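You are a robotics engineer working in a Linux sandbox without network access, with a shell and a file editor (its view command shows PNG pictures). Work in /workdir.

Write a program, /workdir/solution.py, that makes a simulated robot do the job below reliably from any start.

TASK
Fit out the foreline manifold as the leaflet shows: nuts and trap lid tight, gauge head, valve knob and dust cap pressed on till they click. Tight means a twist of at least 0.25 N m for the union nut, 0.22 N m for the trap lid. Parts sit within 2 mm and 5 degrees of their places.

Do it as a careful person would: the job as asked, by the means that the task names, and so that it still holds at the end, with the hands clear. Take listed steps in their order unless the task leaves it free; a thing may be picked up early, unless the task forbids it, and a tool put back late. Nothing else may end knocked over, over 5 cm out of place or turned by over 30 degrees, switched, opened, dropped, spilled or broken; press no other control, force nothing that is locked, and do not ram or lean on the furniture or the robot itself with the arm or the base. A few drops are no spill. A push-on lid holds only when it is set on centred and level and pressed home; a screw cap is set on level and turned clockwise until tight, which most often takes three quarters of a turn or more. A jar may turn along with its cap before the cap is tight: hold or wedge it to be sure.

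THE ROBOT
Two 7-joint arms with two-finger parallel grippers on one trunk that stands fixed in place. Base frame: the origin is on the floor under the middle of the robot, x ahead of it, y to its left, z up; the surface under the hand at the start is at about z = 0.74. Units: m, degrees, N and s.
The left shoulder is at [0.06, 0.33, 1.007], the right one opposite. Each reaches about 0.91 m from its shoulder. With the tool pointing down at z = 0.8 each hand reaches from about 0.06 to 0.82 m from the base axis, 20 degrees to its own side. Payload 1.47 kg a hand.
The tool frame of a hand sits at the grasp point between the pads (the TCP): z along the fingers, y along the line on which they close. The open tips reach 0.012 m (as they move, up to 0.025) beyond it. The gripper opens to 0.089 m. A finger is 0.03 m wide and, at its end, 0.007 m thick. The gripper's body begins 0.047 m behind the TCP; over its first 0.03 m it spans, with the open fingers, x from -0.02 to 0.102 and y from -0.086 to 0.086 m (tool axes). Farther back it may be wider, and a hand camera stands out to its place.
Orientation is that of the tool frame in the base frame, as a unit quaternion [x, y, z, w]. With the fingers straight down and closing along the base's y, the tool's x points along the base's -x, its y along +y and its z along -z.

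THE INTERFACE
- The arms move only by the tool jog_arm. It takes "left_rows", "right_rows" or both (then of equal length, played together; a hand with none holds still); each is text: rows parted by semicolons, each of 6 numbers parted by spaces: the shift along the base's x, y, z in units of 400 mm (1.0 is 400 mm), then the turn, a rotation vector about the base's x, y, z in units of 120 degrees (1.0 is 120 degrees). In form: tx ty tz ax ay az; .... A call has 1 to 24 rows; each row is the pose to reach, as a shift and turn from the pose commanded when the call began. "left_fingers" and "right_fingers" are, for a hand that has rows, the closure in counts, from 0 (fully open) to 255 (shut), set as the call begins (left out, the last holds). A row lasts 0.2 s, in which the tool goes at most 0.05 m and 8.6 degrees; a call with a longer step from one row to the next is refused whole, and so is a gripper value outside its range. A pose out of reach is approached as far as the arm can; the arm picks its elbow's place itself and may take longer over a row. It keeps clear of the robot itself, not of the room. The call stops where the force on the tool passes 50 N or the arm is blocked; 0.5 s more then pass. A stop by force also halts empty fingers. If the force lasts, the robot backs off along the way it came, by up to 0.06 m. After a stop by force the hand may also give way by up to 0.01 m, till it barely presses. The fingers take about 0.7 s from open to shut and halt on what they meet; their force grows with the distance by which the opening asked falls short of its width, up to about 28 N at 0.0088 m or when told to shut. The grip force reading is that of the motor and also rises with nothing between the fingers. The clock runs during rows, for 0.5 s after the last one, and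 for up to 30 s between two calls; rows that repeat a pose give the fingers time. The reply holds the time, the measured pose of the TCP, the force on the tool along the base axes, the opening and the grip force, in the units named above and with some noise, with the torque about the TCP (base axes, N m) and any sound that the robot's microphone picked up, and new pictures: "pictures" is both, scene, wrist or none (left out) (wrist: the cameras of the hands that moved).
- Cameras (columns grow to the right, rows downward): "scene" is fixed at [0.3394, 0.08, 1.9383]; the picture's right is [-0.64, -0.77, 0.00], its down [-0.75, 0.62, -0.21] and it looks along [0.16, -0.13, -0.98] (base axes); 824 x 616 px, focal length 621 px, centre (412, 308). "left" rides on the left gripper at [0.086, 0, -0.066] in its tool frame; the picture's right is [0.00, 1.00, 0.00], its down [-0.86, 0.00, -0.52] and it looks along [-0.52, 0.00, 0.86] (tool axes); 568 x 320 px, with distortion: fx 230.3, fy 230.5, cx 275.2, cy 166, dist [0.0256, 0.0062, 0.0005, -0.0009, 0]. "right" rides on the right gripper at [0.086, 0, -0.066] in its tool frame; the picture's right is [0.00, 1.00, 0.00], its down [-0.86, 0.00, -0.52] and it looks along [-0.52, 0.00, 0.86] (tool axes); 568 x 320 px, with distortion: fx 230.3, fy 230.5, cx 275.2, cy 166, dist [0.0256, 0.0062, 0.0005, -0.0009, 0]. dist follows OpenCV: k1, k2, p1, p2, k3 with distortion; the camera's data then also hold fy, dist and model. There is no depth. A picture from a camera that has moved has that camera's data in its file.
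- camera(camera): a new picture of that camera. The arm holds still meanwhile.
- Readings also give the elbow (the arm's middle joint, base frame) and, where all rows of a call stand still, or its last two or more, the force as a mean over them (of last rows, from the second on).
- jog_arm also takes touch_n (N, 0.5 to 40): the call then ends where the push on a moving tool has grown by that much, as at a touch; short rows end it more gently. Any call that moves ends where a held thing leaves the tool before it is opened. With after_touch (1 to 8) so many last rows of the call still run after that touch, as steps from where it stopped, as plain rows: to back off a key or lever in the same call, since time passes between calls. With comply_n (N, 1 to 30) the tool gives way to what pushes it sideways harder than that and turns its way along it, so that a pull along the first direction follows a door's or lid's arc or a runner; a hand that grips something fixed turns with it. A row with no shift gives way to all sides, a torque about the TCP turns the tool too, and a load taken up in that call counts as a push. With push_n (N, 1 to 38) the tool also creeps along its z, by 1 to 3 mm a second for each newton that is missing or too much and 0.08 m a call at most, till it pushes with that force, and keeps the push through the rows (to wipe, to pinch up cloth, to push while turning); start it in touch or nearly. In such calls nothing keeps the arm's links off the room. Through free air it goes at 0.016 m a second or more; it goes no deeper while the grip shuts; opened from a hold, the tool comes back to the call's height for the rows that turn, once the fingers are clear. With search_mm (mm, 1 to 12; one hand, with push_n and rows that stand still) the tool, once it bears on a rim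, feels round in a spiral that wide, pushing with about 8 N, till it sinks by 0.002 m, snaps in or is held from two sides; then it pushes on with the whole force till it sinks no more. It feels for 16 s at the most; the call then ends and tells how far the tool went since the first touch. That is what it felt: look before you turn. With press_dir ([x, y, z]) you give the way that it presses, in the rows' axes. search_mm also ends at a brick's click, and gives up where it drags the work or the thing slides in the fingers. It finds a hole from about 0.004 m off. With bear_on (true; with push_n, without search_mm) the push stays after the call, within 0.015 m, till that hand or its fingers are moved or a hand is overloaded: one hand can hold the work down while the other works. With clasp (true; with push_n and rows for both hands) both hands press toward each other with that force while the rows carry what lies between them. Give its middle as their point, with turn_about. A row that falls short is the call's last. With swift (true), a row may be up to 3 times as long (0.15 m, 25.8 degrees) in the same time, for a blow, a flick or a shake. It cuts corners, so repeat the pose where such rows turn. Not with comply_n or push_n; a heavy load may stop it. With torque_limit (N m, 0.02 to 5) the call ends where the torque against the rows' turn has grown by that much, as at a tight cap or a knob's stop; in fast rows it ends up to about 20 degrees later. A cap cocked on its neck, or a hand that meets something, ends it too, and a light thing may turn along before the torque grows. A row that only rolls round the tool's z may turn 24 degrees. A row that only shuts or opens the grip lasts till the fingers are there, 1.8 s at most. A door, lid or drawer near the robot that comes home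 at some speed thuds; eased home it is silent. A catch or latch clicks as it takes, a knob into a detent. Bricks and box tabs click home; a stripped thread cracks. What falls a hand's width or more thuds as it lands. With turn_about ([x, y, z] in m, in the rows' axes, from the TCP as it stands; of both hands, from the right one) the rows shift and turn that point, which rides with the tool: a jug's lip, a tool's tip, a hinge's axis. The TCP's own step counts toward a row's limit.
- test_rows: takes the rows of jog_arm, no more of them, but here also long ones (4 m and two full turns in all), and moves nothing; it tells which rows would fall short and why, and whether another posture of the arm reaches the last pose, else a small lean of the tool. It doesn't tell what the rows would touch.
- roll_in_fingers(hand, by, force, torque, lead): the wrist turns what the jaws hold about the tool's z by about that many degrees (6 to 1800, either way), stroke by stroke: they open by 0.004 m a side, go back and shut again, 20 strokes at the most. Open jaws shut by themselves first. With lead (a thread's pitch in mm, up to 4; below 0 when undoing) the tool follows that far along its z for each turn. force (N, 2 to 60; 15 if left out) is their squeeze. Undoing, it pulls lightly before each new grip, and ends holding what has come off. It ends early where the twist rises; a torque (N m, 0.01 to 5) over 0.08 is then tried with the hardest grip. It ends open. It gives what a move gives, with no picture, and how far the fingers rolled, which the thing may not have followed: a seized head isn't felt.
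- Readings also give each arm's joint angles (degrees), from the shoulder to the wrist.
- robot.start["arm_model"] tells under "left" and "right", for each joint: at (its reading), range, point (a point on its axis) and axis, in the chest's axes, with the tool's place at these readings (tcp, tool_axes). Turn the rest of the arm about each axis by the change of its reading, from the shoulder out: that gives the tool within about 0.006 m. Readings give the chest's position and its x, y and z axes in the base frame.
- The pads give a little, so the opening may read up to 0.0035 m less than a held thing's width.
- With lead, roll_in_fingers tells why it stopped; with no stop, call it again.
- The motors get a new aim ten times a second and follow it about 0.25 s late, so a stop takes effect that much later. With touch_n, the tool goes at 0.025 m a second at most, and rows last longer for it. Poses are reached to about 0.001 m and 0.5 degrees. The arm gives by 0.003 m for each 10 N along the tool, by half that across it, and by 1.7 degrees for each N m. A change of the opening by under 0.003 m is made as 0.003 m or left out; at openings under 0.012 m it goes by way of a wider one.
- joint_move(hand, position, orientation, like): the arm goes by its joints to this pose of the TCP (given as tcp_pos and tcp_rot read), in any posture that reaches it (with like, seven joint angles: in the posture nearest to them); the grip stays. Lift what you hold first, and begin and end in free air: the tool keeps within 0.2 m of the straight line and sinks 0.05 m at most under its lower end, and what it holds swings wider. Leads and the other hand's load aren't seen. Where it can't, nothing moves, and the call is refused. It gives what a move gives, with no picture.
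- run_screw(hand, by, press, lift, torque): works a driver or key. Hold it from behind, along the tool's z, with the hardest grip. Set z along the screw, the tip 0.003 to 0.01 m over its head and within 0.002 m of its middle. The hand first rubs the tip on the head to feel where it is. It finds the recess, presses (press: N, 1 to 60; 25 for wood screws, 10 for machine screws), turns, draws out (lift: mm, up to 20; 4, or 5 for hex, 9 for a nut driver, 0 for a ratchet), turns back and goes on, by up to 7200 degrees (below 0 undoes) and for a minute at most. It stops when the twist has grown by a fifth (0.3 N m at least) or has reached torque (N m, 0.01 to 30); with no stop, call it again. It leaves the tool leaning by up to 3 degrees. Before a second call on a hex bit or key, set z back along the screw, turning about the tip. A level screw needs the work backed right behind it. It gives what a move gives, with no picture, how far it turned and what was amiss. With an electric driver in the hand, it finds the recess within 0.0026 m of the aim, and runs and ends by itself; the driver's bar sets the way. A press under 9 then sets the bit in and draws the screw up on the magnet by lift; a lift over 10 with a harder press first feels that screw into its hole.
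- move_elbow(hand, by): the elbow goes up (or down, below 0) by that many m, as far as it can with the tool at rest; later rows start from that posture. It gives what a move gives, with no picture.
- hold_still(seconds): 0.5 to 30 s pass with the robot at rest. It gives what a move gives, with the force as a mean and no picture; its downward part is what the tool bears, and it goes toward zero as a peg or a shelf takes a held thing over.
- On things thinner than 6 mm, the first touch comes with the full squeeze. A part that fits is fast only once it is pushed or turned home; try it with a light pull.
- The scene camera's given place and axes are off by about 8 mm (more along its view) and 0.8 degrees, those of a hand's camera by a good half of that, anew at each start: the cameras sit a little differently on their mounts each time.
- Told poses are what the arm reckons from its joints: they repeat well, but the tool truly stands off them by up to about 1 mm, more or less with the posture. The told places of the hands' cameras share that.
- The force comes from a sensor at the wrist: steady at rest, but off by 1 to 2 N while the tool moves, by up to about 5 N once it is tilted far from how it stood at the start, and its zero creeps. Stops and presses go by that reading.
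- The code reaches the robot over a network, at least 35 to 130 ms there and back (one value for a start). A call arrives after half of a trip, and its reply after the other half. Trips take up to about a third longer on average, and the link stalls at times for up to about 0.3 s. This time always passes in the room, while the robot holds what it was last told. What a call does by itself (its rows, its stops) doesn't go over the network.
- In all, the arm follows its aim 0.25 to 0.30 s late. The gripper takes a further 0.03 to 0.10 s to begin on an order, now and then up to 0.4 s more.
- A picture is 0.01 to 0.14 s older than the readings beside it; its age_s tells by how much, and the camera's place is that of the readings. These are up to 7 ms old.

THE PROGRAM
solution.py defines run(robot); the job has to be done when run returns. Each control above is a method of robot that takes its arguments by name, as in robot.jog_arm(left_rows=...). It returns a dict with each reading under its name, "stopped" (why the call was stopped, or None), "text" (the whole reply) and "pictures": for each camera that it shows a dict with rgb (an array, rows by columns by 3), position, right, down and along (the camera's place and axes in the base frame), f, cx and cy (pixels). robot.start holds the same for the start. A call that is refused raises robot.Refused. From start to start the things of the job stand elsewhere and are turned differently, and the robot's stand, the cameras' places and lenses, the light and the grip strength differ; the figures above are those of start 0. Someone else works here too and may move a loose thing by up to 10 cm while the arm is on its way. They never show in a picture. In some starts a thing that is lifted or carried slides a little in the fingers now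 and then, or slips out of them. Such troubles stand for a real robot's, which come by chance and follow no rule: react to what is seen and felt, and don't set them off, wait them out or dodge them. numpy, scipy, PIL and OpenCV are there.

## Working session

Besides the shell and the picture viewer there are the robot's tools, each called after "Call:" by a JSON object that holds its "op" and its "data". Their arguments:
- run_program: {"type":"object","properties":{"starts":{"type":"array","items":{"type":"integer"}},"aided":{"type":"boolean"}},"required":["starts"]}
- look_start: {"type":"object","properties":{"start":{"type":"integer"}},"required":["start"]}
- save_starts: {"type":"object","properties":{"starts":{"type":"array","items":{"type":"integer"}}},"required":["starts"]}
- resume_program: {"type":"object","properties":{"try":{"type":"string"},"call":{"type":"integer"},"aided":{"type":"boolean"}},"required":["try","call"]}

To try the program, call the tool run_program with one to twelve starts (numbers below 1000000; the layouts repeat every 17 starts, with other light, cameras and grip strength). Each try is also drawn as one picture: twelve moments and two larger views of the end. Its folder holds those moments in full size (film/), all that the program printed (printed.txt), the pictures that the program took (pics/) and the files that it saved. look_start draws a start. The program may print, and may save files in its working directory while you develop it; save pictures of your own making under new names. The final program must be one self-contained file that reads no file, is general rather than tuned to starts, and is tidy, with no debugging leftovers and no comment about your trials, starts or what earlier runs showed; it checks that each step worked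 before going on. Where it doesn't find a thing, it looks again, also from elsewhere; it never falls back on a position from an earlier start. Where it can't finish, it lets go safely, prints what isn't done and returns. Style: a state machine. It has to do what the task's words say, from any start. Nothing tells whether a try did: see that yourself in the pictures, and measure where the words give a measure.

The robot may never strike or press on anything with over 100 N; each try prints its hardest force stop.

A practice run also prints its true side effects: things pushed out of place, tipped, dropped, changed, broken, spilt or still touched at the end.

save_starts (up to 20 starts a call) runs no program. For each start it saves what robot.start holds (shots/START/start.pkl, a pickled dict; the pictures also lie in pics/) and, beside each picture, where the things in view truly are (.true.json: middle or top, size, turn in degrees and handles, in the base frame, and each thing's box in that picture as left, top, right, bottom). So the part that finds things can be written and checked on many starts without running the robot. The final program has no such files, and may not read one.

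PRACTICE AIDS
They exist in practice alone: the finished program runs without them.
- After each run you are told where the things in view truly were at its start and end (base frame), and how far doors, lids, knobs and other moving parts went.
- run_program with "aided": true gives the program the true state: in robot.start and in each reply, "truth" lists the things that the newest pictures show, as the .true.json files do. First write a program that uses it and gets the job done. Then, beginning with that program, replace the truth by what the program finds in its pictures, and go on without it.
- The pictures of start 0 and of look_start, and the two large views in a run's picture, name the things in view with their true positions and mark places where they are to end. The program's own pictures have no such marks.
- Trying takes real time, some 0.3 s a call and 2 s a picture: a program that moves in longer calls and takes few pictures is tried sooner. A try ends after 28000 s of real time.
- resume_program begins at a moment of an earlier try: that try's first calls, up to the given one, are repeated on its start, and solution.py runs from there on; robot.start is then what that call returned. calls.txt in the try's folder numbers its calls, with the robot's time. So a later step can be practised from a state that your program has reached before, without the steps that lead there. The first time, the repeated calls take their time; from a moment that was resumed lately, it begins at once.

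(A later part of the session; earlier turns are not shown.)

```bash
cd /workdir/dev; cat src/e_arm.py src/f_plan.py
```

```text
# ---------------------------------------------------------------- the arms

STILL = (np.zeros(3), np.zeros(3))
CAMERA = np.array([0.0864, 0.0, -0.0656])


class Trouble(Exception):
    """A step did not go as it should."""


class Dropped(Trouble):
    """The part has left the fingers."""


@dataclass(eq=False)
class Pose:
    """A place of the TCP. The yaw is the bearing of the camera; the fingers tilt toward it."""
    position: np.ndarray
    yaw: float
    tilt: float = 0.0

    @property
    def axes(self):
        return Rotation.from_euler("yz", [-self.tilt, self.yaw], degrees=True).as_matrix() * [1, -1, -1]

    def shifted(self, shift):
        return replace(self, position=self.position + shift)

    def at_height(self, height):
        return self.shifted(UP * (height - self.position[2]))

    def carry(self, points):
        return points @ self.axes.T + self.position

    def holding(self, load):
        return Body(load.kind, self.carry(load.base), self.axes @ load.axis)


class Arm:
    """One arm with its gripper and camera. Its twist is the yaw against the way the arm points."""
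    STRETCH, WRIST_BACK, WRIST_ASIDE = 0.636, 0.247, 0.076

    def __init__(self, robot, side, readings):
        model = robot.start["arm_model"][side]
        self.robot, self.side, self.readings = robot, side, readings
        self.shoulder = np.add(readings["chest position"], model["point"][1])
        self.sense = -np.sign(np.dot(model["axis"][6], model["tool_axes"][2]))
        self.correction = np.zeros(6)
        self.calibrated = False
        self.rims = {}
        self.load = None
        self.sounds = []

    def read(self, name):
        return np.array(self.readings[f"{self.side}_{name}"], float)

    @property
    def position(self):
        return self.read("tcp_pos")

    @property
    def axes(self):
        return Rotation.from_quat(self.read("tcp_rot")).as_matrix()

    @property
    def pose(self):
        camera = self.axes[:, 0]
        tilt = float(np.degrees(np.arcsin(camera[2])))
        return Pose(self.position, bearing(camera), tilt if abs(tilt) > 2 else 0.0)

    @property
    def opening(self):
        return float(self.read("grip_width"))

    @property
    def wrist_angle(self):
        return float(self.sense * self.read("joint angles")[6])

    @property
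    def held(self):
        """The part in the fingers, in the base frame."""
        return Body(self.load.kind, self.position + self.axes @ self.load.base, self.axes @ self.load.axis)

    def take_up(self, body):
        self.load = Body(body.kind, (body.base - self.position) @ self.axes, body.axis @ self.axes)

    def aim(self, point):
        return bearing(point - self.shoulder)

    def twist(self, pose):
        return wrap(pose.yaw - self.aim(pose.position))

    def stretch(self, pose):
        """How far from the shoulder the wrist is at this pose."""
        along = pose.axes[:, 2]
        back = self.shoulder - pose.position + along * self.WRIST_BACK
        return float(np.hypot(back @ along, np.linalg.norm(np.cross(back, along)) - self.WRIST_ASIDE))

    def reaches(self, pose):
        return 0.11 < self.stretch(pose) < self.STRETCH and abs(self.twist(pose)) <= 150

    def forearm(self, pose):
        """Points under the forearm, as low as it can hang at this pose."""
        wrist = pose.position - self.WRIST_BACK * pose.axes[:, 2]
        line = wrist + np.outer(np.linspace(0, 0.5, 12), self.shoulder - wrist)
        side = np.append(heading(self.aim(wrist) + 90), 0)
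        return np.concatenate([line - UP * 0.075 + side * k for k in (-0.045, 0, 0.045)])

    def blocks(self):
        """Boxes round the whole arm."""
        elbow, wrist = self.read("elbow"), self.position - 0.26 * self.axes[:, 2]
        return [box_between(self.shoulder - 0.2 * UP, self.shoulder, 0.07),
                box_between(self.shoulder, elbow, 0.08), box_between(elbow, wrist, 0.1),
                Block(self.position, self.axes, (-0.06, -0.095, -0.3), (0.125, 0.095, 0.03))]

    def look(self):
        self.send([STILL], pictures="wrist")
        picture = dict(self.readings["pictures"][self.side], position=self.position + self.axes @ CAMERA)
        return View(picture, self.correction, finger_blocks(self.position, self.axes, self.opening, 1.2 * MM))

    def note(self, reply):
        self.readings.update(reply)
        self.sounds += [line for line in reply["text"].splitlines() if line.startswith("heard")]
        if self.load and self.opening < HOLDS[self.load.kind].width / 2:
            raise Dropped(f"the {self.load.kind} left the fingers")
        return reply["stopped"]

    def send(self, steps, opening=None, **options):
        """Runs rows of a shift and a rotation vector from here; returns why they stopped, if they did."""
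        rows = "; ".join(" ".join(f"{v:.6f}" for v in (*np.divide(shift, 0.4), *np.divide(turn, 120)))
                         for shift, turn in steps)
        options[f"{self.side}_rows"] = rows
        if opening is not None:
            options[f"{self.side}_fingers"] = int(np.clip(round((0.0887 - opening) / 0.000349), 0, 255))
        return self.note(self.robot.jog_arm(**options))

    def step_to(self, pose):
        turn = Rotation.from_matrix(pose.axes @ self.axes.T).as_rotvec(degrees=True)
        return pose.position - self.position, turn

    def set_fingers(self, opening):
        self.send([STILL], opening)

    def let_go(self, opening):
        self.load = None
        self.set_fingers(opening)

    def rest(self, seconds=0.5):
        self.note(self.robot.hold_still(seconds=seconds))

    def slide(self, pose, pace=0.04, **options):
        """Goes straight to a pose nearby, by `pace` a row; returns why it stopped, if it did."""
        shift, turn = self.step_to(pose)
        count = max(int(np.linalg.norm(shift) / pace), int(np.linalg.norm(turn) / 8)) + 1
        shares = np.linspace(0, 1, min(count, 23) + 1)[1:].tolist() + [1.0] * (pace > 5 * MM)
        return self.send([(shift * share, turn * share) for share in shares], **options)

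    def go(self, pose, pace=0.04, **options):
        stopped = self.slide(pose, pace, **options)
        if stopped:
            raise Trouble(f"the {self.side} hand was stopped: {stopped}")

    def path(self, start, goal, shares):
        """Poses along a straight way that bends round the shoulder and keeps the wrist off its stops."""
        first = self.twist(start)
        first += 360 * round((self.wrist_angle - first) / 360)
        poses = []
        for share in shares:
            position = start.position + share * (goal.position - start.position)
            least = min(0.24, apart(start.position, self.shoulder), apart(goal.position, self.shoulder))
            radius = max(apart(position, self.shoulder), least)
            position[:2] = self.shoulder[:2] + heading(self.aim(position)) * radius
            yaw = self.aim(position) + first + share * (self.twist(goal) - first)
            poses.append(Pose(position, yaw, start.tilt + share * (goal.tilt - start.tilt)))
        return poses

    def swing(self, goal, opening=None):
        """Goes along the path to a pose, in free air."""
        start, shares = self.pose, np.linspace(0, 1, 120)
        fine = self.path(start, goal, shares)
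        effort = np.cumsum([0] + [max(np.linalg.norm(b.position - a.position) / 0.04,
                                      np.hypot(wrap(b.yaw - a.yaw), b.tilt - a.tilt) / 7) + 1e-6
                                  for a, b in zip(fine, fine[1:])])
        poses = self.path(start, goal, np.interp(np.linspace(0, effort[-1], int(effort[-1]) + 2)[1:], effort, shares))
        for first in range(0, len(poses), 22):
            stage = poses[first:first + 22]
            stopped = self.send([self.step_to(pose) for pose in stage + stage[-1:]], opening)
            shift, turn = self.step_to(stage[-1])
            if stopped or np.linalg.norm(shift) > 6 * MM or np.linalg.norm(turn) > 4:
                raise Trouble(f"the {self.side} hand did not get there: {stopped or 'out of reach'}")

    def raise_elbow(self):
        """Brings the elbow back over the line from the shoulder to the wrist, if it has swung aside."""
        wrist = self.position - self.WRIST_BACK * self.axes[:, 2]
        aside = (self.read("elbow") - self.shoulder)[:2] @ heading(self.aim(wrist) + 90)
        if abs(aside) > 0.11:
            self.note(self.robot.move_elbow(hand=self.side, by=0.2))
            dev("ELBOW", round(aside, 3), self.read("elbow"), self.read("joint angles"), round((self.read("elbow") - self.shoulder)[:2] @ heading(self.aim(wrist) + 90), 3))  #dev

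    def roll(self, angle, pace=22.0, sink=0.0, **options):
        """Turns the tool about its own axis; a positive angle is anticlockwise from above."""
        axis, count = -self.axes[:, 2], min(24, int(abs(angle) / pace) + 1)
        return self.send([(-axis * sink * k / count, axis * angle * k / count)
                          for k in range(1, count + 1)], **options)

    def feel_down(self, pose, slack=3 * MM):
        """Comes down on something that should be touched at this pose; returns whether it was."""
        if self.position[2] > pose.position[2] + slack + MM:
            if self.slide(pose.shifted(UP * slack), 5 * MM, touch_n=4):
                return True
        return bool(self.slide(pose.shifted(-UP * slack), MM, touch_n=3))

    def push(self, pose, limit, calm, step=1.5 * MM, enough=lambda force: False):
        """Pushes down toward a pose, giving way sideways, up to a force over the calm reading; then eases off.

        Returns the height that the TCP got to.
        """
        wound = np.zeros(3)
        for _ in range(60):
            before, force = self.position, self.read("wrist_force") - calm
            shift, turn = self.step_to(pose)
            dev("PUSH", force.round(1), (shift * 1e3).round(1), (wound * 1e3).round(1), self.sounds)  #dev
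            if force[2] > limit or shift[2] > -0.3 * MM or wound[2] < -0.035 or enough(force[2]):
                break
            shift = np.append((0.6 * shift[:2] + 0.12 * MM * force[:2]).clip(-MM, MM), -step)
            if self.send([(shift, turn / 2)]):
                wound = np.zeros(3)
                break
            wound += shift - (self.position - before)
        height = float(self.position[2])
        self.send([(-wound * share, np.zeros(3)) for share in (0.33, 0.67, 1, 1)])
        return height


# ---------------------------------------------------------------- grips and free ways

@dataclass(frozen=True)
class Hold:
    """The band by which a part is taken: its width, and its lower and upper edge over the part's bottom."""
    width: float
    low: float
    high: float


HOLDS = {kind: Hold(*np.multiply(band, MM)) for kind, band in {
    "drying cartridge": (12.7, 36.5, 46), "small ring": (34.7, 2.5, 8), "large ring": (48.0, 2.5, 8),
    "gauge tube": (23.8, 12, 40), "valve housing": (23.8, 12, 35), "blanking stopper": (19.6, 10, 31),
    "hose nozzle": (23.7, 10, 29), "union nut": (51.0, 7, 24), "trap lid": (57.4, 7, 25),
    "gauge head": (39.1, 10, 36), "valve knob": (34.0, 3, 15), "dust cap": (20.5, 5, 22)}.items()}
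PAD = 0.015
HOVER = 0.062


def tip_drop(opening, tilt):
    """How far under the TCP the lowest corner of a finger is."""
    across, along = heading(tilt)
    return tip_reach(opening) * across + PAD * abs(along)


def grip_pose(body, yaw, tilt):
    """The pose in which the shut fingers hold an upright part by its band."""
    hold, (cos, sin) = HOLDS[body.kind], heading(tilt)
    behind = min(PAD * cos, 0.25 * (hold.high - hold.low) * cos / max(sin, 1e-6))
    low = hold.low - (MM if tilt else 0)
    corner = body.base + np.append(-behind * heading(yaw), low)
    pose = Pose(corner, yaw, tilt)
    return pose.shifted(pose.axes @ [PAD, 0, -tip_reach(hold.width)])


def girth(kind):
    """The longest straight wall of a part, by which it is taken when it is not upright."""
    shape = SHAPES[kind]
    wall = shape.runs[:, 1].argmax()
    radius, low = shape.corners[wall]
    return Hold(2 * radius, low, low + shape.runs[wall, 1])


@lru_cache(maxsize=None)
def pinch(kind, lean, tilts):
    """Where an upset part's bottom has to be in the tool's frame to be held well at these tilts of the tool.

    The lean, at the first tilt, is toward the camera. The pads stay off the bench and off a flange.
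    """
    hold, tip = girth(kind), tip_reach(girth(kind).width)
    frames = [Pose(np.zeros(3), 0.0, tilt).axes for tilt in tilts]
    axis = np.array([heading(lean)[1], 0, heading(lean)[0]]) @ frames[0]
    pad = Block(np.zeros(3), np.eye(3), (-PAD, 0, tip - 0.036), (PAD, 1e-6, tip)).skin(3 * MM)
    band, best = np.outer(np.linspace(hold.low, hold.high, 25), axis), (3 * MM, None)
    for x, back in itertools.product(np.arange(-20, 21) * MM, np.arange(-8, 26) * MM):
        body = Body(kind, np.array([x, 0, tip - back]) - band[12], axis)
        along, line = (pad - body.base) @ axis, body.base + band
        aside = np.linalg.norm(pad - body.base - np.outer(along, axis), axis=1)
        over = min(((pad - body.base) @ frame[2]).min() + body.extent(-frame[2]) for frame in frames)
        flange = hold.low > 0 and ((along < hold.low + 2 * MM) & (aside < body.shape.radius)).any()
        depth = np.minimum(PAD - np.abs(line[:, 0]), tip - line[:, 2]).clip(0, 5 * MM) / (5 * MM)
        worth = depth.mean() * (hold.high - hold.low) + 0.3 * min(over, 5 * MM) - 0.02 * abs(x)
        if over > 2 * MM and not flange and worth > best[0]:
            best = worth, body.base
    return best[1]


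def setting_pose(load, spot, yaw, tilt):
    """The pose in which a part in the fingers rests on a spot."""
    pose = Pose(np.zeros(3), yaw, tilt)
    return pose.shifted(spot - pose.holding(load).foot)


def skin_of(opening, load=None):
    """Points on the hand and on the part in it, in the tool's frame."""
    points = hand_skin(round(opening, 3))
    if load is None:
        return points
    rings = [circle(load.shape.radius, 16) + UP * z for z in (0, load.shape.height)]
    return np.concatenate([points, np.concatenate(rings) @ load.frame.T + load.base])


class Terrain:
    """What the hand has to keep clear of. Beyond the work area low things may stand unseen."""

    def __init__(self, manifold, leaflet, area, bodies):
        self.manifold, self.leaflet, self.area = manifold, leaflet, area
        posts = []
        for body in bodies:
            shape = body.shape
            if not body.upright:
                posts.append((*body.middle[:2], body.spread, body.top))
                continue
            upper = shape.corners[shape.corners[:, 1] > shape.wall, 0].max(initial=0.0)
            posts += [(*body.base[:2], shape.radius, body.base[2] + shape.wall),
                      (*body.base[:2], upper, body.base[2] + shape.height)]
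        self.posts = np.array(posts)
        self.screens = manifold.blocks()[:1] + [box_round(body, 0) for body in bodies if body.top > BENCH + 0.04]

    def clearance(self, points):
        """The least distance from any of the points to anything but the bench itself."""
        points = points[points[:, 2] < BENCH + 0.3]
        if not len(points):
            return 1.0
        sheet = (points - self.leaflet.origin) @ self.leaflet.axes
        gaps = [np.max([-sheet[:, 0], np.abs(sheet[:, 1]) - Leaflet.HALF,
                        points[:, 2] - BENCH - 0.27], 0).min() - 4 * MM]
        points = points[points[:, 2] < BENCH + 0.16]
        if len(points):
            for block in self.manifold.blocks():
                local = (points - block.origin) @ block.axes
                outside = np.maximum(np.maximum(block.low - local, local - block.high), 0)
                gaps.append(np.linalg.norm(outside, axis=1).min())
            within = 0.09 - (points[:, :2] @ self.area[:, :2].T + self.area[:, 2]).max(1)
            gaps.append(np.maximum(np.maximum(within, points[:, 2] - BENCH - 0.11), 6 * MM).min())
            near = ((self.posts[:, :2] > points[:, :2].min(0) - 0.06)
                    & (self.posts[:, :2] < points[:, :2].max(0) + 0.06)).all(1)
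            for x, y, radius, top in self.posts[near]:
                low = points[points[:, 2] < top + 0.03]
                aside = np.maximum(np.hypot(low[:, 0] - x, low[:, 1] - y) - radius, 0)
                gaps.append(np.hypot(aside, np.maximum(low[:, 2] - top, 0)).min(initial=1.0))
        return float(min(gaps))


@dataclass(eq=False)
class Grip:
    """A way for an arm to take a part off the bench. To turn the part over, it sets it down at `then`."""
    arm: Arm
    body: Body
    pose: Pose
    width: float
    opening: float
    then: Pose = None
    clearance: float = 0.0
    cost: float = 0.0

    @property
    def above(self):
        """The pose over it with the finger tips higher than any loose part."""
        return self.pose.at_height(BENCH + HOVER + tip_drop(self.opening, self.pose.tilt))

    @property
    def low_down(self):
        """Whether the tips come so near the bench that they feel for it first."""
        return not self.body.upright or HOLDS[self.body.kind].low < 0.02


def hidden_share(body, pose, terrain):
    """How much of a part the manifold hides from the camera of a hand at this pose."""
    points = body.middle + np.concatenate([circle(body.shape.radius, 8) + UP * z * body.shape.height
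                                           for z in (-0.4, 0.2)])
    return float(np.any([block.hides(points, pose.carry(CAMERA)) for block in terrain.screens], 0).mean())


def try_grip(arm, body, terrain, yaw, tilt, *later_tilt):
    """The grip at this yaw and tilt, or None where the arm cannot make it."""
    if body.upright:
        grip = Grip(arm, body, grip_pose(body, yaw, tilt), HOLDS[body.kind].width, 0.0)
    else:
        lean = round(body.lean) * (1 if body.axis[:2] @ heading(yaw) >= 0 else -1)
        base, pose = pinch(body.kind, lean, (round(tilt), *later_tilt)), Pose(body.base, yaw, tilt)
        if base is None:
            return None
        grip = Grip(arm, body, pose.shifted(-pose.axes @ base), girth(body.kind).width, 0.0)
        if later_tilt:
            grip.then = setting_pose(Body(body.kind, base, body.axis @ pose.axes), body.foot, yaw, *later_tilt)
    wide, turned = 2 * body.shape.radius if grip.low_down else grip.width, [grip.then] * len(later_tilt)
    if not all(arm.reaches(pose.shifted(UP * rise)) for pose in [grip.pose, *turned] for rise in (0, 0.08)):
        return None
    for grip.opening in (wide + 0.016, wide + 0.009):
        lowest = grip.pose.at_height(BENCH + tip_drop(grip.opening, tilt)) if grip.low_down else grip.pose
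        grip.clearance = min(terrain.clearance(np.concatenate([pose.carry(skin_of(grip.opening)),
                                                               arm.forearm(pose)]))
                             for pose in [lowest, *turned])
        if grip.clearance > 8 * MM:
            break
    if grip.clearance < 2.5 * MM:
        return None
    grip.cost = (60 * MM / min(grip.clearance, 0.016) + 0.3 * abs(tilt) * (not later_tilt)
                 + max(abs(arm.twist(grip.pose)) - 110, 0) / 12 + abs(wrap(yaw - arm.pose.yaw)) / 120
                 + 1.5 * (grip.opening < wide + 0.012))
    return grip


def grips(arm, body, terrain, tilts):
    """The ways to take a part at the least tilt that allows a good one, the best first."""
    found, aim = [], arm.aim(body.middle)
    for tilt in tilts:
        twists = wrap(bearing(body.axis) - aim + np.array([0, 180])) if body.lying else np.arange(-140, 141, 10)
        widest = 148 if abs(tilt) <= 10 else 60 if tilt <= 45 else 20
        found += filter(None, (try_grip(arm, body, terrain, aim + twist, tilt)
                               for twist in twists if abs(twist) <= widest))
        if any(grip.clearance > 8 * MM for grip in found):
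            break
    return sorted(found, key=lambda grip: grip.cost)


def turning_grips(arm, body, terrain):
    """The ways to turn an upset part toward upright where it lies, by tilting the hand in the arm's plane."""
    found, aim = [], arm.aim(body.middle)
    for sense, turn, least in itertools.product((1, -1), (90, 75), (-10, -20, -30)):
        yaw = bearing(sense * body.axis) if body.lying else aim
        if (abs(wrap(yaw - aim)) < 20 and apart(body.middle, arm.shoulder) > 0.4
                and least + turn <= 65 and (turn == 90 or body.lean - turn < 30)):
            grip = try_grip(arm, body, terrain, yaw, *(least, least + turn)[::sense])
            if grip:
                grip.cost += (90 - turn) / 8
                found.append(grip)
    return sorted(found, key=lambda grip: grip.cost)


def viewpoints(grip, terrain):
    """Poses from which to look at a part before taking it, the best first.

    The camera measures best across its view, and the fingers centre the part along the other
    way. So a part that is to go straight to its port is best seen from the side.
    """
    arm, found = grip.arm, []
    over = Pose(grip.body.foot + UP * (HOVER + tip_reach(grip.opening)), grip.pose.yaw)
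    for turn, rise in itertools.product((90, -90, 0, 45, -45), (0, 0.03, 0.06)):
        pose = replace(over, yaw=over.yaw + turn).shifted(UP * rise)
        if (arm.reaches(pose.shifted(UP * 0.02)) and turn not in [entry[1] for entry in found]
                and terrain.clearance(pose.carry(skin_of(grip.opening))) > 8 * MM):
            askew = abs(turn) / 90 if grip.body.lying else 1 - abs(turn) / 90
            found.append((3 * askew + 30 * rise + 10 * hidden_share(grip.body, pose, terrain)
                          + abs(arm.twist(pose) - arm.wrist_angle) / 200, turn, pose))
    return [entry[2] for entry in sorted(found, key=lambda entry: entry[0])[:2]] + [grip.above]


def travel(arm, goal, terrain, opening=None):
    """Takes the hand to a pose in free air: up as far as need be, across and down."""
    start = arm.pose
    skin = skin_of(max(arm.opening, opening or 0.0), arm.load)
    skin = skin[skin[:, 2] > (-0.13 if max(start.tilt, goal.tilt) < 30 else -0.3)]
    count = int(apart(start.position, goal.position) / 0.015 + abs(arm.twist(goal) - arm.wrist_angle) / 8
                + abs(goal.tilt - start.tilt) / 8) + 2
    way = np.concatenate([pose.at_height(0.0).carry(skin)
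                          for pose in arm.path(start, goal, np.linspace(0, 1, count))])
    height = max(BENCH + 0.06 - way[:, 2].min(), min(start.position[2], goal.position[2]))
    while terrain.clearance(way + UP * height) < (0.016 if arm.load else 0.01) and height < BENCH + 0.33:
        height += 0.008
    if start.position[2] < height - 2 * MM:
        arm.go(start.at_height(height))
    arm.swing(goal.at_height(max(height, goal.position[2])), opening)
    arm.raise_elbow()
    if np.linalg.norm(arm.position - goal.position) > 2 * MM:
        arm.go(goal, 0.03)


# ---------------------------------------------------------------- camera calibration

def bore_marks(view, manifold, search):
    """Where the middles of the small ports' rims show in a view."""
    marks = []
    for port in SMALL_PORTS:
        socket = manifold.socket(port)
        rim = socket.base + UP * socket.shape.height
        if view.sees(rim + circle(0.015, 8)).all() and view.pixel_size(rim) < 2.6 * MM:
            body, quality = fit_edges(view, socket, LEVEL * 3 * MM, search)
            if quality > 0.3:
                marks.append((view, port, view.project(body.base + UP * body.shape.height)))
    return marks


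def adjust(marks, manifold, camera_doubt, manifold_doubt):
    """The camera's correction and the manifold's place that agree best with the marks."""
    doubts = np.concatenate([np.repeat(camera_doubt, 3), manifold_doubt])

    def solution(x):
        values = x * doubts
        return values[:6], Manifold(manifold.origin + values[6:9], manifold.angle + values[9])

    def misses(x):
        correction, placed = solution(x)
        for view in {mark[0] for mark in marks}:
            view.correct(correction)
        return np.concatenate([(view.project(placed.at(0, PORTS[port], RIM)) - pixel) / 0.4
                               for view, port, pixel in marks] + [x])

    x = least_squares(misses, np.zeros(10), loss="soft_l1", f_scale=2.0).x
    return (*solution(x), 0.4 * float(np.median(np.abs(misses(x)[:-10]))) if marks else np.inf)
```

```bash
cd /workdir/dev; sed -n 1,330p src/g_job.py
```

```text
# ---------------------------------------------------------------- the job

@dataclass(frozen=True)
class Fit:
    """Heights of a part's bottom over the rim of its port, and how it is made fast.

    It meets its mate at `entry` if it is off centre, rests at `seat`, and ends at `home`.
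    """
    entry: float
    seat: float
    home: float
    torque: float = 0.0
    clicks: bool = False
    snug: bool = False


def fit(entry, seat, home=None, **fastening):
    return Fit(entry * MM, seat * MM, (seat if home is None else home) * MM, **fastening)


FITS = {
    "drying cartridge": fit(0, -2, -34, snug=True), "small ring": fit(0, -3), "large ring": fit(0, -3),
    "gauge tube": fit(8, 5), "valve housing": fit(8, 5),
    "blanking stopper": fit(8, 5), "hose nozzle": fit(8, 5),
    "union nut": fit(0, -2.5, -9, torque=0.25), "trap lid": fit(0, -2.5, -9, torque=0.22),
    "gauge head": fit(56.5, 55, 47, clicks=True), "valve knob": fit(51, 43, 41.5, clicks=True),
    "dust cap": fit(56, 37, 35.5, clicks=True),
}
LEAFLET_STEPS = (
    (2, "drying cartridge", "trap"),
    (3, "large ring", "trap"), *((3, "small ring", port) for port in SMALL_PORTS),
    (4, "gauge tube", "gauge"), (4, "valve housing", "vent"),
    (4, "blanking stopper", "spare"), (4, "hose nozzle", "pump"),
    (5, "trap lid", "trap"), *((5, "union nut", port) for port in SMALL_PORTS),
    (6, "gauge head", "gauge"), (6, "valve knob", "vent"), (6, "dust cap", "pump"),
)
TILTS = (0, 5, 10, 15, 20, 25, 30, 35, 40, 45)
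PITCH = 2.2 * MM
SETBACKS = 10


@dataclass(eq=False)
class Task:
    step: int
    kind: str
    port: str
    body: Body = None
    done: bool = False
    setbacks: int = 0

    def __str__(self):
        return f"{self.kind} on the {self.port} port"


class Job:
    """The state machine. Each state is a method that returns the next one, or None at the end."""

    def __init__(self, robot):
        readings = dict(robot.start)
        self.robot = robot
        self.arms = [Arm(robot, side, readings) for side in ("right", "left")]
        self.tasks = [Task(*entry) for entry in LEAFLET_STEPS]
        self.manifold = self.leaflet = None
        self.scene_correction = np.zeros(6)
        self.loose = []
        self.footprint = []
        self.arm = self.task = self.grip = None
        self.relay = False
        self.spurned = []
        self.lookouts = None
        self.lost_at = None
        self.as_taken = None
        self.stems = {}

    def run(self, first=None):
        state = self.find_work
        state = first or state  #dev
        while state:
            dev("STATE", state.__name__, self.task, self.arm and self.arm.side)  #dev
            try:
                state = state()
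            except (Trouble, self.robot.Refused) as trouble:
                print(f"setback: {trouble}")
                state = self.after(trouble)
        self.finish()

    # ------------------------------------------------------------ what is known

    @property
    def open_tasks(self):
        return [task for task in self.tasks if not task.done]

    def home_of(self, task):
        socket = self.manifold.socket(task.port)
        return Body(task.kind, socket.base + UP * (socket.shape.height + FITS[task.kind].home))

    def built(self, finished=False):
        """The ports with what is on them now, or with what will be on them in the end."""
        return ([self.manifold.socket(port) for port in PORTS]
                + [task.body or self.home_of(task) for task in self.tasks if task.body or finished])

    def stack_top(self, port):
        bodies = [self.manifold.socket(port)] + [t.body for t in self.tasks if t.port == port and t.body]
        return max(body.base[2] + body.shape.height for body in bodies)

    def work_area(self):
        """The edges of the part of the bench that is known to hold only things of the job."""
        corners = [self.manifold.at(x, y, 0) for x in (-0.1, 0.1) for y in (-0.21, 0.21)]
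        corners += self.footprint + [s.body.base for s in self.loose if s.worth > 1.05]
        return ConvexHull(np.array(corners)[:, :2]).equations

    def terrain(self, without=None, finished=False):
        loose = [s.body for s in self.loose if s.body is not without]
        return Terrain(self.manifold, self.leaflet, self.work_area(), self.built(finished) + loose)

    def in_zone(self, points):
        local = (points - self.manifold.origin) @ level_axes(self.manifold.angle)
        return (np.abs(local[..., 0] - 0.01) < 0.34) & (np.abs(local[..., 1]) < 0.56)

    def scene(self):
        """A picture of the scene with the arms out of its way."""
        eye = np.array(self.robot.start["pictures"]["scene"]["position"])
        floor = disc_grid(np.array([0.5, 0.0, BENCH]), 0.35, 0.03)
        for arm in self.arms:
            self.park(arm)
        hidden = {arm: np.any([block.hides(floor, eye) for block in arm.blocks()], 0).mean() for arm in self.arms}
        dev("HIDDEN", list(hidden.values()))  #dev
        if max(hidden.values()) > 0.25:
            self.park(max(hidden, key=hidden.get), -55)
        picture = self.robot.camera(camera="scene")["pictures"]["scene"]
        return View(picture, self.scene_correction, [b for arm in self.arms for b in arm.blocks()])

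    def bench(self, view, extra=()):
        blocks = self.manifold.blocks() + self.leaflet.blocks() + [box_round(b) for b in [*self.built(), *extra]]
        return Bench(view, self.in_zone, blocks)

    def survey(self, view, middle, radius, extra=()):
        """Brings the list of loose parts up to date within a circle."""
        bench, places = self.bench(view, extra), disc_grid(middle * [1, 1, 0] + UP * BENCH, radius, 4 * MM)
        places = places[self.in_zone(places) & view.inside(view.project(places))]
        seen = bench.parts(places, dict.fromkeys(task.kind for task in self.open_tasks if not task.body))
        dev("SEEN", [(s.body.kind, s.body.base[:2].round(4).tolist(), round(s.colours, 2), round(s.edges, 2), round(s.share, 2)) for s in seen])  #dev
        for old in list(self.loose):
            new = [s for s in seen if touching(s.body, old.body)]
            if any(s.share < 0.8 for s in new) and old.share > new[0].share:
                seen = [s for s in seen if s not in new]
            elif new or (apart(old.body.base, middle) < radius - 0.01
                         and bench.match_upright(old.body.kind, old.body.base[None])[1][0] > 0.8):
                self.loose.remove(old)
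        self.loose += seen
        return seen

    def sightings(self, kind):
        """The likeliest parts of a kind, no more than are still wanted."""
        wanted = sum(task.kind == kind and not task.body for task in self.tasks)
        return sorted((s for s in self.loose if s.body.kind == kind), key=lambda s: -s.worth)[:wanted]

    # ------------------------------------------------------------ moves that several states use

    def park(self, arm, outward=55):
        aim = outward * np.sign(arm.shoulder[1])
        spot = arm.shoulder + np.append(0.27 * heading(aim), 0.07)
        if np.linalg.norm(arm.position - spot) > 0.02:
            goal = Pose(spot, aim + np.clip(arm.wrist_angle, -90, 90))
            if self.leaflet:
                travel(arm, goal, self.terrain())
            else:
                arm.swing(goal)

    def use(self, arm):
        for other in self.arms:
            if other is not arm:
                self.park(other)
        self.arm = arm

    def within_reach(self, arm, point, twist=0.0):
        """The upright pose nearest to a point that the arm reaches."""
        aim, radius = arm.aim(point), max(apart(point, arm.shoulder), 0.25)
        while True:
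            pose = Pose(np.append(arm.shoulder[:2] + heading(aim) * radius, point[2]), aim + twist)
            if arm.stretch(pose) < arm.STRETCH - 0.01:
                return pose
            radius -= 0.01

    def port_yaw(self, point):
        """The yaw at a port: the fingers close across the manifold, clear of the next ports."""
        aim = self.arm.aim(point)
        return min((self.manifold.angle + side for side in (90, -90)), key=lambda yaw: abs(wrap(yaw - aim))
                   + 1000 * (abs(wrap(yaw - aim)) > 135) + abs(wrap(yaw - aim) - self.arm.wrist_angle))

    def serves(self, arm, port):
        """Whether an arm works at a port: with ease, or because the other one is no nearer."""
        stretches = {one: one.stretch(Pose(self.manifold.at(0, PORTS[port], 0.17), 0.0)) for one in self.arms}
        return stretches[arm] < max(0.615, min(stretches.values()) + 0.004)

    # ------------------------------------------------------------ states: finding the work

    def find_work(self):
        views = [self.scene()]
        manifold, contrast = find_manifold(views[0])
        lookouts = [(arm, y, twist) for twist in (140, -100) for y in (0.1, 0.35) for arm in self.arms]
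        while contrast < 0.9 and lookouts:
            arm, y, twist = lookouts.pop(0)
            self.use(arm)
            arm.swing(self.within_reach(arm, np.array([0.5, y * np.sign(arm.shoulder[1]), BENCH + 0.32]), twist))
            views.append(arm.look())
            manifold, contrast = max((manifold, contrast), find_manifold(views[-1]), key=lambda pair: pair[1])
        if contrast < 0.6:
            print("the manifold is not to be seen")
            return None
        self.manifold, (self.leaflet, _) = manifold, find_leaflet(views, manifold)
        dev("MANIFOLD", manifold, contrast, self.leaflet)  #dev
        self.first_scene = views[0]
        self.scene_marks = bore_marks(views[0], manifold, 4 * MM)
        return self.calibrate

    def calibrate(self):
        """Learns how each hand's camera sits, and where the hand finds the rims of its ports."""
        for arm in sorted(self.arms, key=lambda arm: apart(arm.shoulder, self.manifold.origin)):
            if not arm.calibrated and any(self.serves(arm, port) for port in PORTS):
                self.calibrate_arm(arm)
        for port in PORTS:
            if not any(port in arm.rims for arm in self.arms):
                print(f"no hand reaches the {port} port")
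                return None
        self.scene_correction = adjust(self.scene_marks, self.manifold, (0.007, 0.008), [1e-5] * 4)[0]
        self.first_scene.correct(self.scene_correction)
        self.leaflet, contrast = find_leaflet([self.first_scene], self.manifold)
        dev("LEAFLET", self.leaflet, contrast, self.scene_correction)  #dev
        self.survey(self.first_scene, self.manifold.origin, 0.66)
        self.footprint = [s.body.base for s in self.loose if s.worth > 1.05]
        return self.choose

    def calibrate_arm(self, arm):
        self.use(arm)
        ports = [port for port in PORTS if self.serves(arm, port)]
        nearest = min(SMALL_PORTS, key=lambda port: apart(self.manifold.socket(port).base, arm.shoulder))
        anchor, marks = self.manifold.at(0, np.clip(PORTS[nearest], -0.1, 0.02), 0.19), []
        for twist in np.array([110, 0, -110]) * (1 if arm.wrist_angle > 0 else -1):
            travel(arm, self.within_reach(arm, anchor, twist), self.terrain(), 0.085)
            view = arm.look()
            guess, contrast = find_manifold(view, self.manifold)
            if contrast > 0.45:
                marks += bore_marks(view, guess, 5 * MM)
        doubt = (0.004, 0.006)
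        arm.correction, self.manifold, miss = adjust(marks, self.manifold, doubt, (0.02, 0.02, 0.001, 1.5))
        dev("CAL1", arm.side, len(marks), miss, arm.correction, self.manifold)  #dev
        if len(marks) < 4 or miss > 1:
            raise Trouble(f"the {arm.side} camera does not show the ports clearly")
        for port in ports:
            marks += self.measure_port(port)
        level = np.mean([rim[2] - self.manifold.socket(port).shape.height - DECK for port, rim in arm.rims.items()])
        felt = Manifold(np.append(self.manifold.origin[:2], level), self.manifold.angle)
        arm.correction, placed, miss = adjust(marks, felt, doubt, (0.005, 0.005, 0.0001, 0.5))
        dev("CAL2", arm.side, len(marks), miss, arm.correction, placed, {p: ((r - placed.at(0, PORTS[p], RIM)) * 1e3).round(2).tolist() for p, r in arm.rims.items()})  #dev
        self.manifold = Manifold(np.append(placed.origin[:2], BENCH), placed.angle)
        arm.calibrated = True

    def measure_port(self, port):
        """Looks at a port from two opposite sides, which cancels the camera's errors, and feels its rim."""
        arm, socket, marks, middles = self.arm, self.manifold.socket(port), [], []
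        top = socket.base + UP * socket.shape.height
        pose = Pose(top + UP * 0.06, arm.aim(top) + (90 if arm.wrist_angle > 0 else -90))
        travel(arm, pose, self.terrain(), 0.07)
        for turn in (0, -2 * arm.twist(pose)):
            if turn:
                arm.roll(turn)
            view = arm.look()
            body, quality = fit_edges(view, socket, LEVEL * 2 * MM, 3 * MM)
            dev("PORT", port, ((body.base - socket.base) * 1e3).round(2), round(quality, 2))  #dev
            middles.append(body.base if quality > 0.25 else socket.base)
            marks += bore_marks(view, self.manifold, 2 * MM)
        middle, opening = np.mean(middles, 0), 2 * socket.shape.radius - 0.013
        touch = Pose(np.append(middle[:2], top[2] + tip_reach(opening)), arm.pose.yaw)
        arm.go(touch.shifted(UP * 0.008), 0.015, opening=opening)
        if not arm.feel_down(touch, 4 * MM):
            raise Trouble(f"the rim of the {port} port is not where it seemed")
        arm.rims[port] = np.append(middle[:2], arm.position[2] - tip_reach(arm.opening))
        dev("RIM", port, arm.rims[port], arm.read("wrist_force"))  #dev
        return marks

    # ------------------------------------------------------------ states: choosing and finding a part

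    def ways_to_take(self, body, terrain, arms, tilts):
        found = [grip for arm in arms for grip in grips(arm, body, terrain, tilts)]
        for grip in found:
            grip.cost += 3 * (grip.arm is not self.arm) + 30 * (not grip.arm.calibrated)
            grip.cost += 12 * sum(arm is grip.arm and apart(pose.position, grip.pose.position) < 0.03
                                  and abs(wrap(pose.yaw - grip.pose.yaw)) < 35 for arm, pose in self.spurned)
        return found

    def shut_in(self):
        """A part that the fitted manifold would make hard to take, with its task."""
        for task in self.open_tasks:
            for sighting in self.sightings(task.kind):
                terrain = self.terrain(sighting.body, finished=True)
                if not any(grip.clearance > 7 * MM for arm in self.arms
                           for grip in grips(arm, sighting.body, terrain, TILTS)):
                    return task, sighting
        return None, None

    def choose(self):
        """Picks the next part of the leaflet's present step, and the hand and grip for it."""
        checkpoint(self)  #dev
        if not self.open_tasks:
            return None
        step, options = self.open_tasks[0].step, []
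        tasks = [task for task in self.open_tasks if task.step == step]
        early, sighting = self.shut_in() if step == 4 and len(tasks) == 4 else (None, None)
        for task in [early] if early else tasks:
            servers = [arm for arm in self.arms if task.port in arm.rims and (task.step == step)]
            for sighting in [sighting] if early else self.sightings(task.kind):
                terrain = self.terrain(sighting.body)
                direct = self.ways_to_take(sighting.body, terrain, servers, [0])
                extra = 10 * apart(sighting.body.base, self.manifold.socket(task.port).base) - 50 * bool(early)
                options += [(grip.cost + extra, task, grip, False) for grip in direct]
                if not any(grip.cost < 15 for grip in direct):
                    options += [(grip.cost + extra + 15, task, grip, True)
                                for grip in self.ways_to_take(sighting.body, terrain, self.arms, TILTS)]
            if options and min(option[0] for option in options) < 12:
                break
        if not options:
            self.task = tasks[0]
            if self.sightings(self.task.kind):
                self.loose.remove(self.sightings(self.task.kind)[0])
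                raise Trouble(f"no hand can get at the {self.task.kind}")
            return self.search
        _, self.task, self.grip, self.relay = min(options, key=lambda option: option[0])
```

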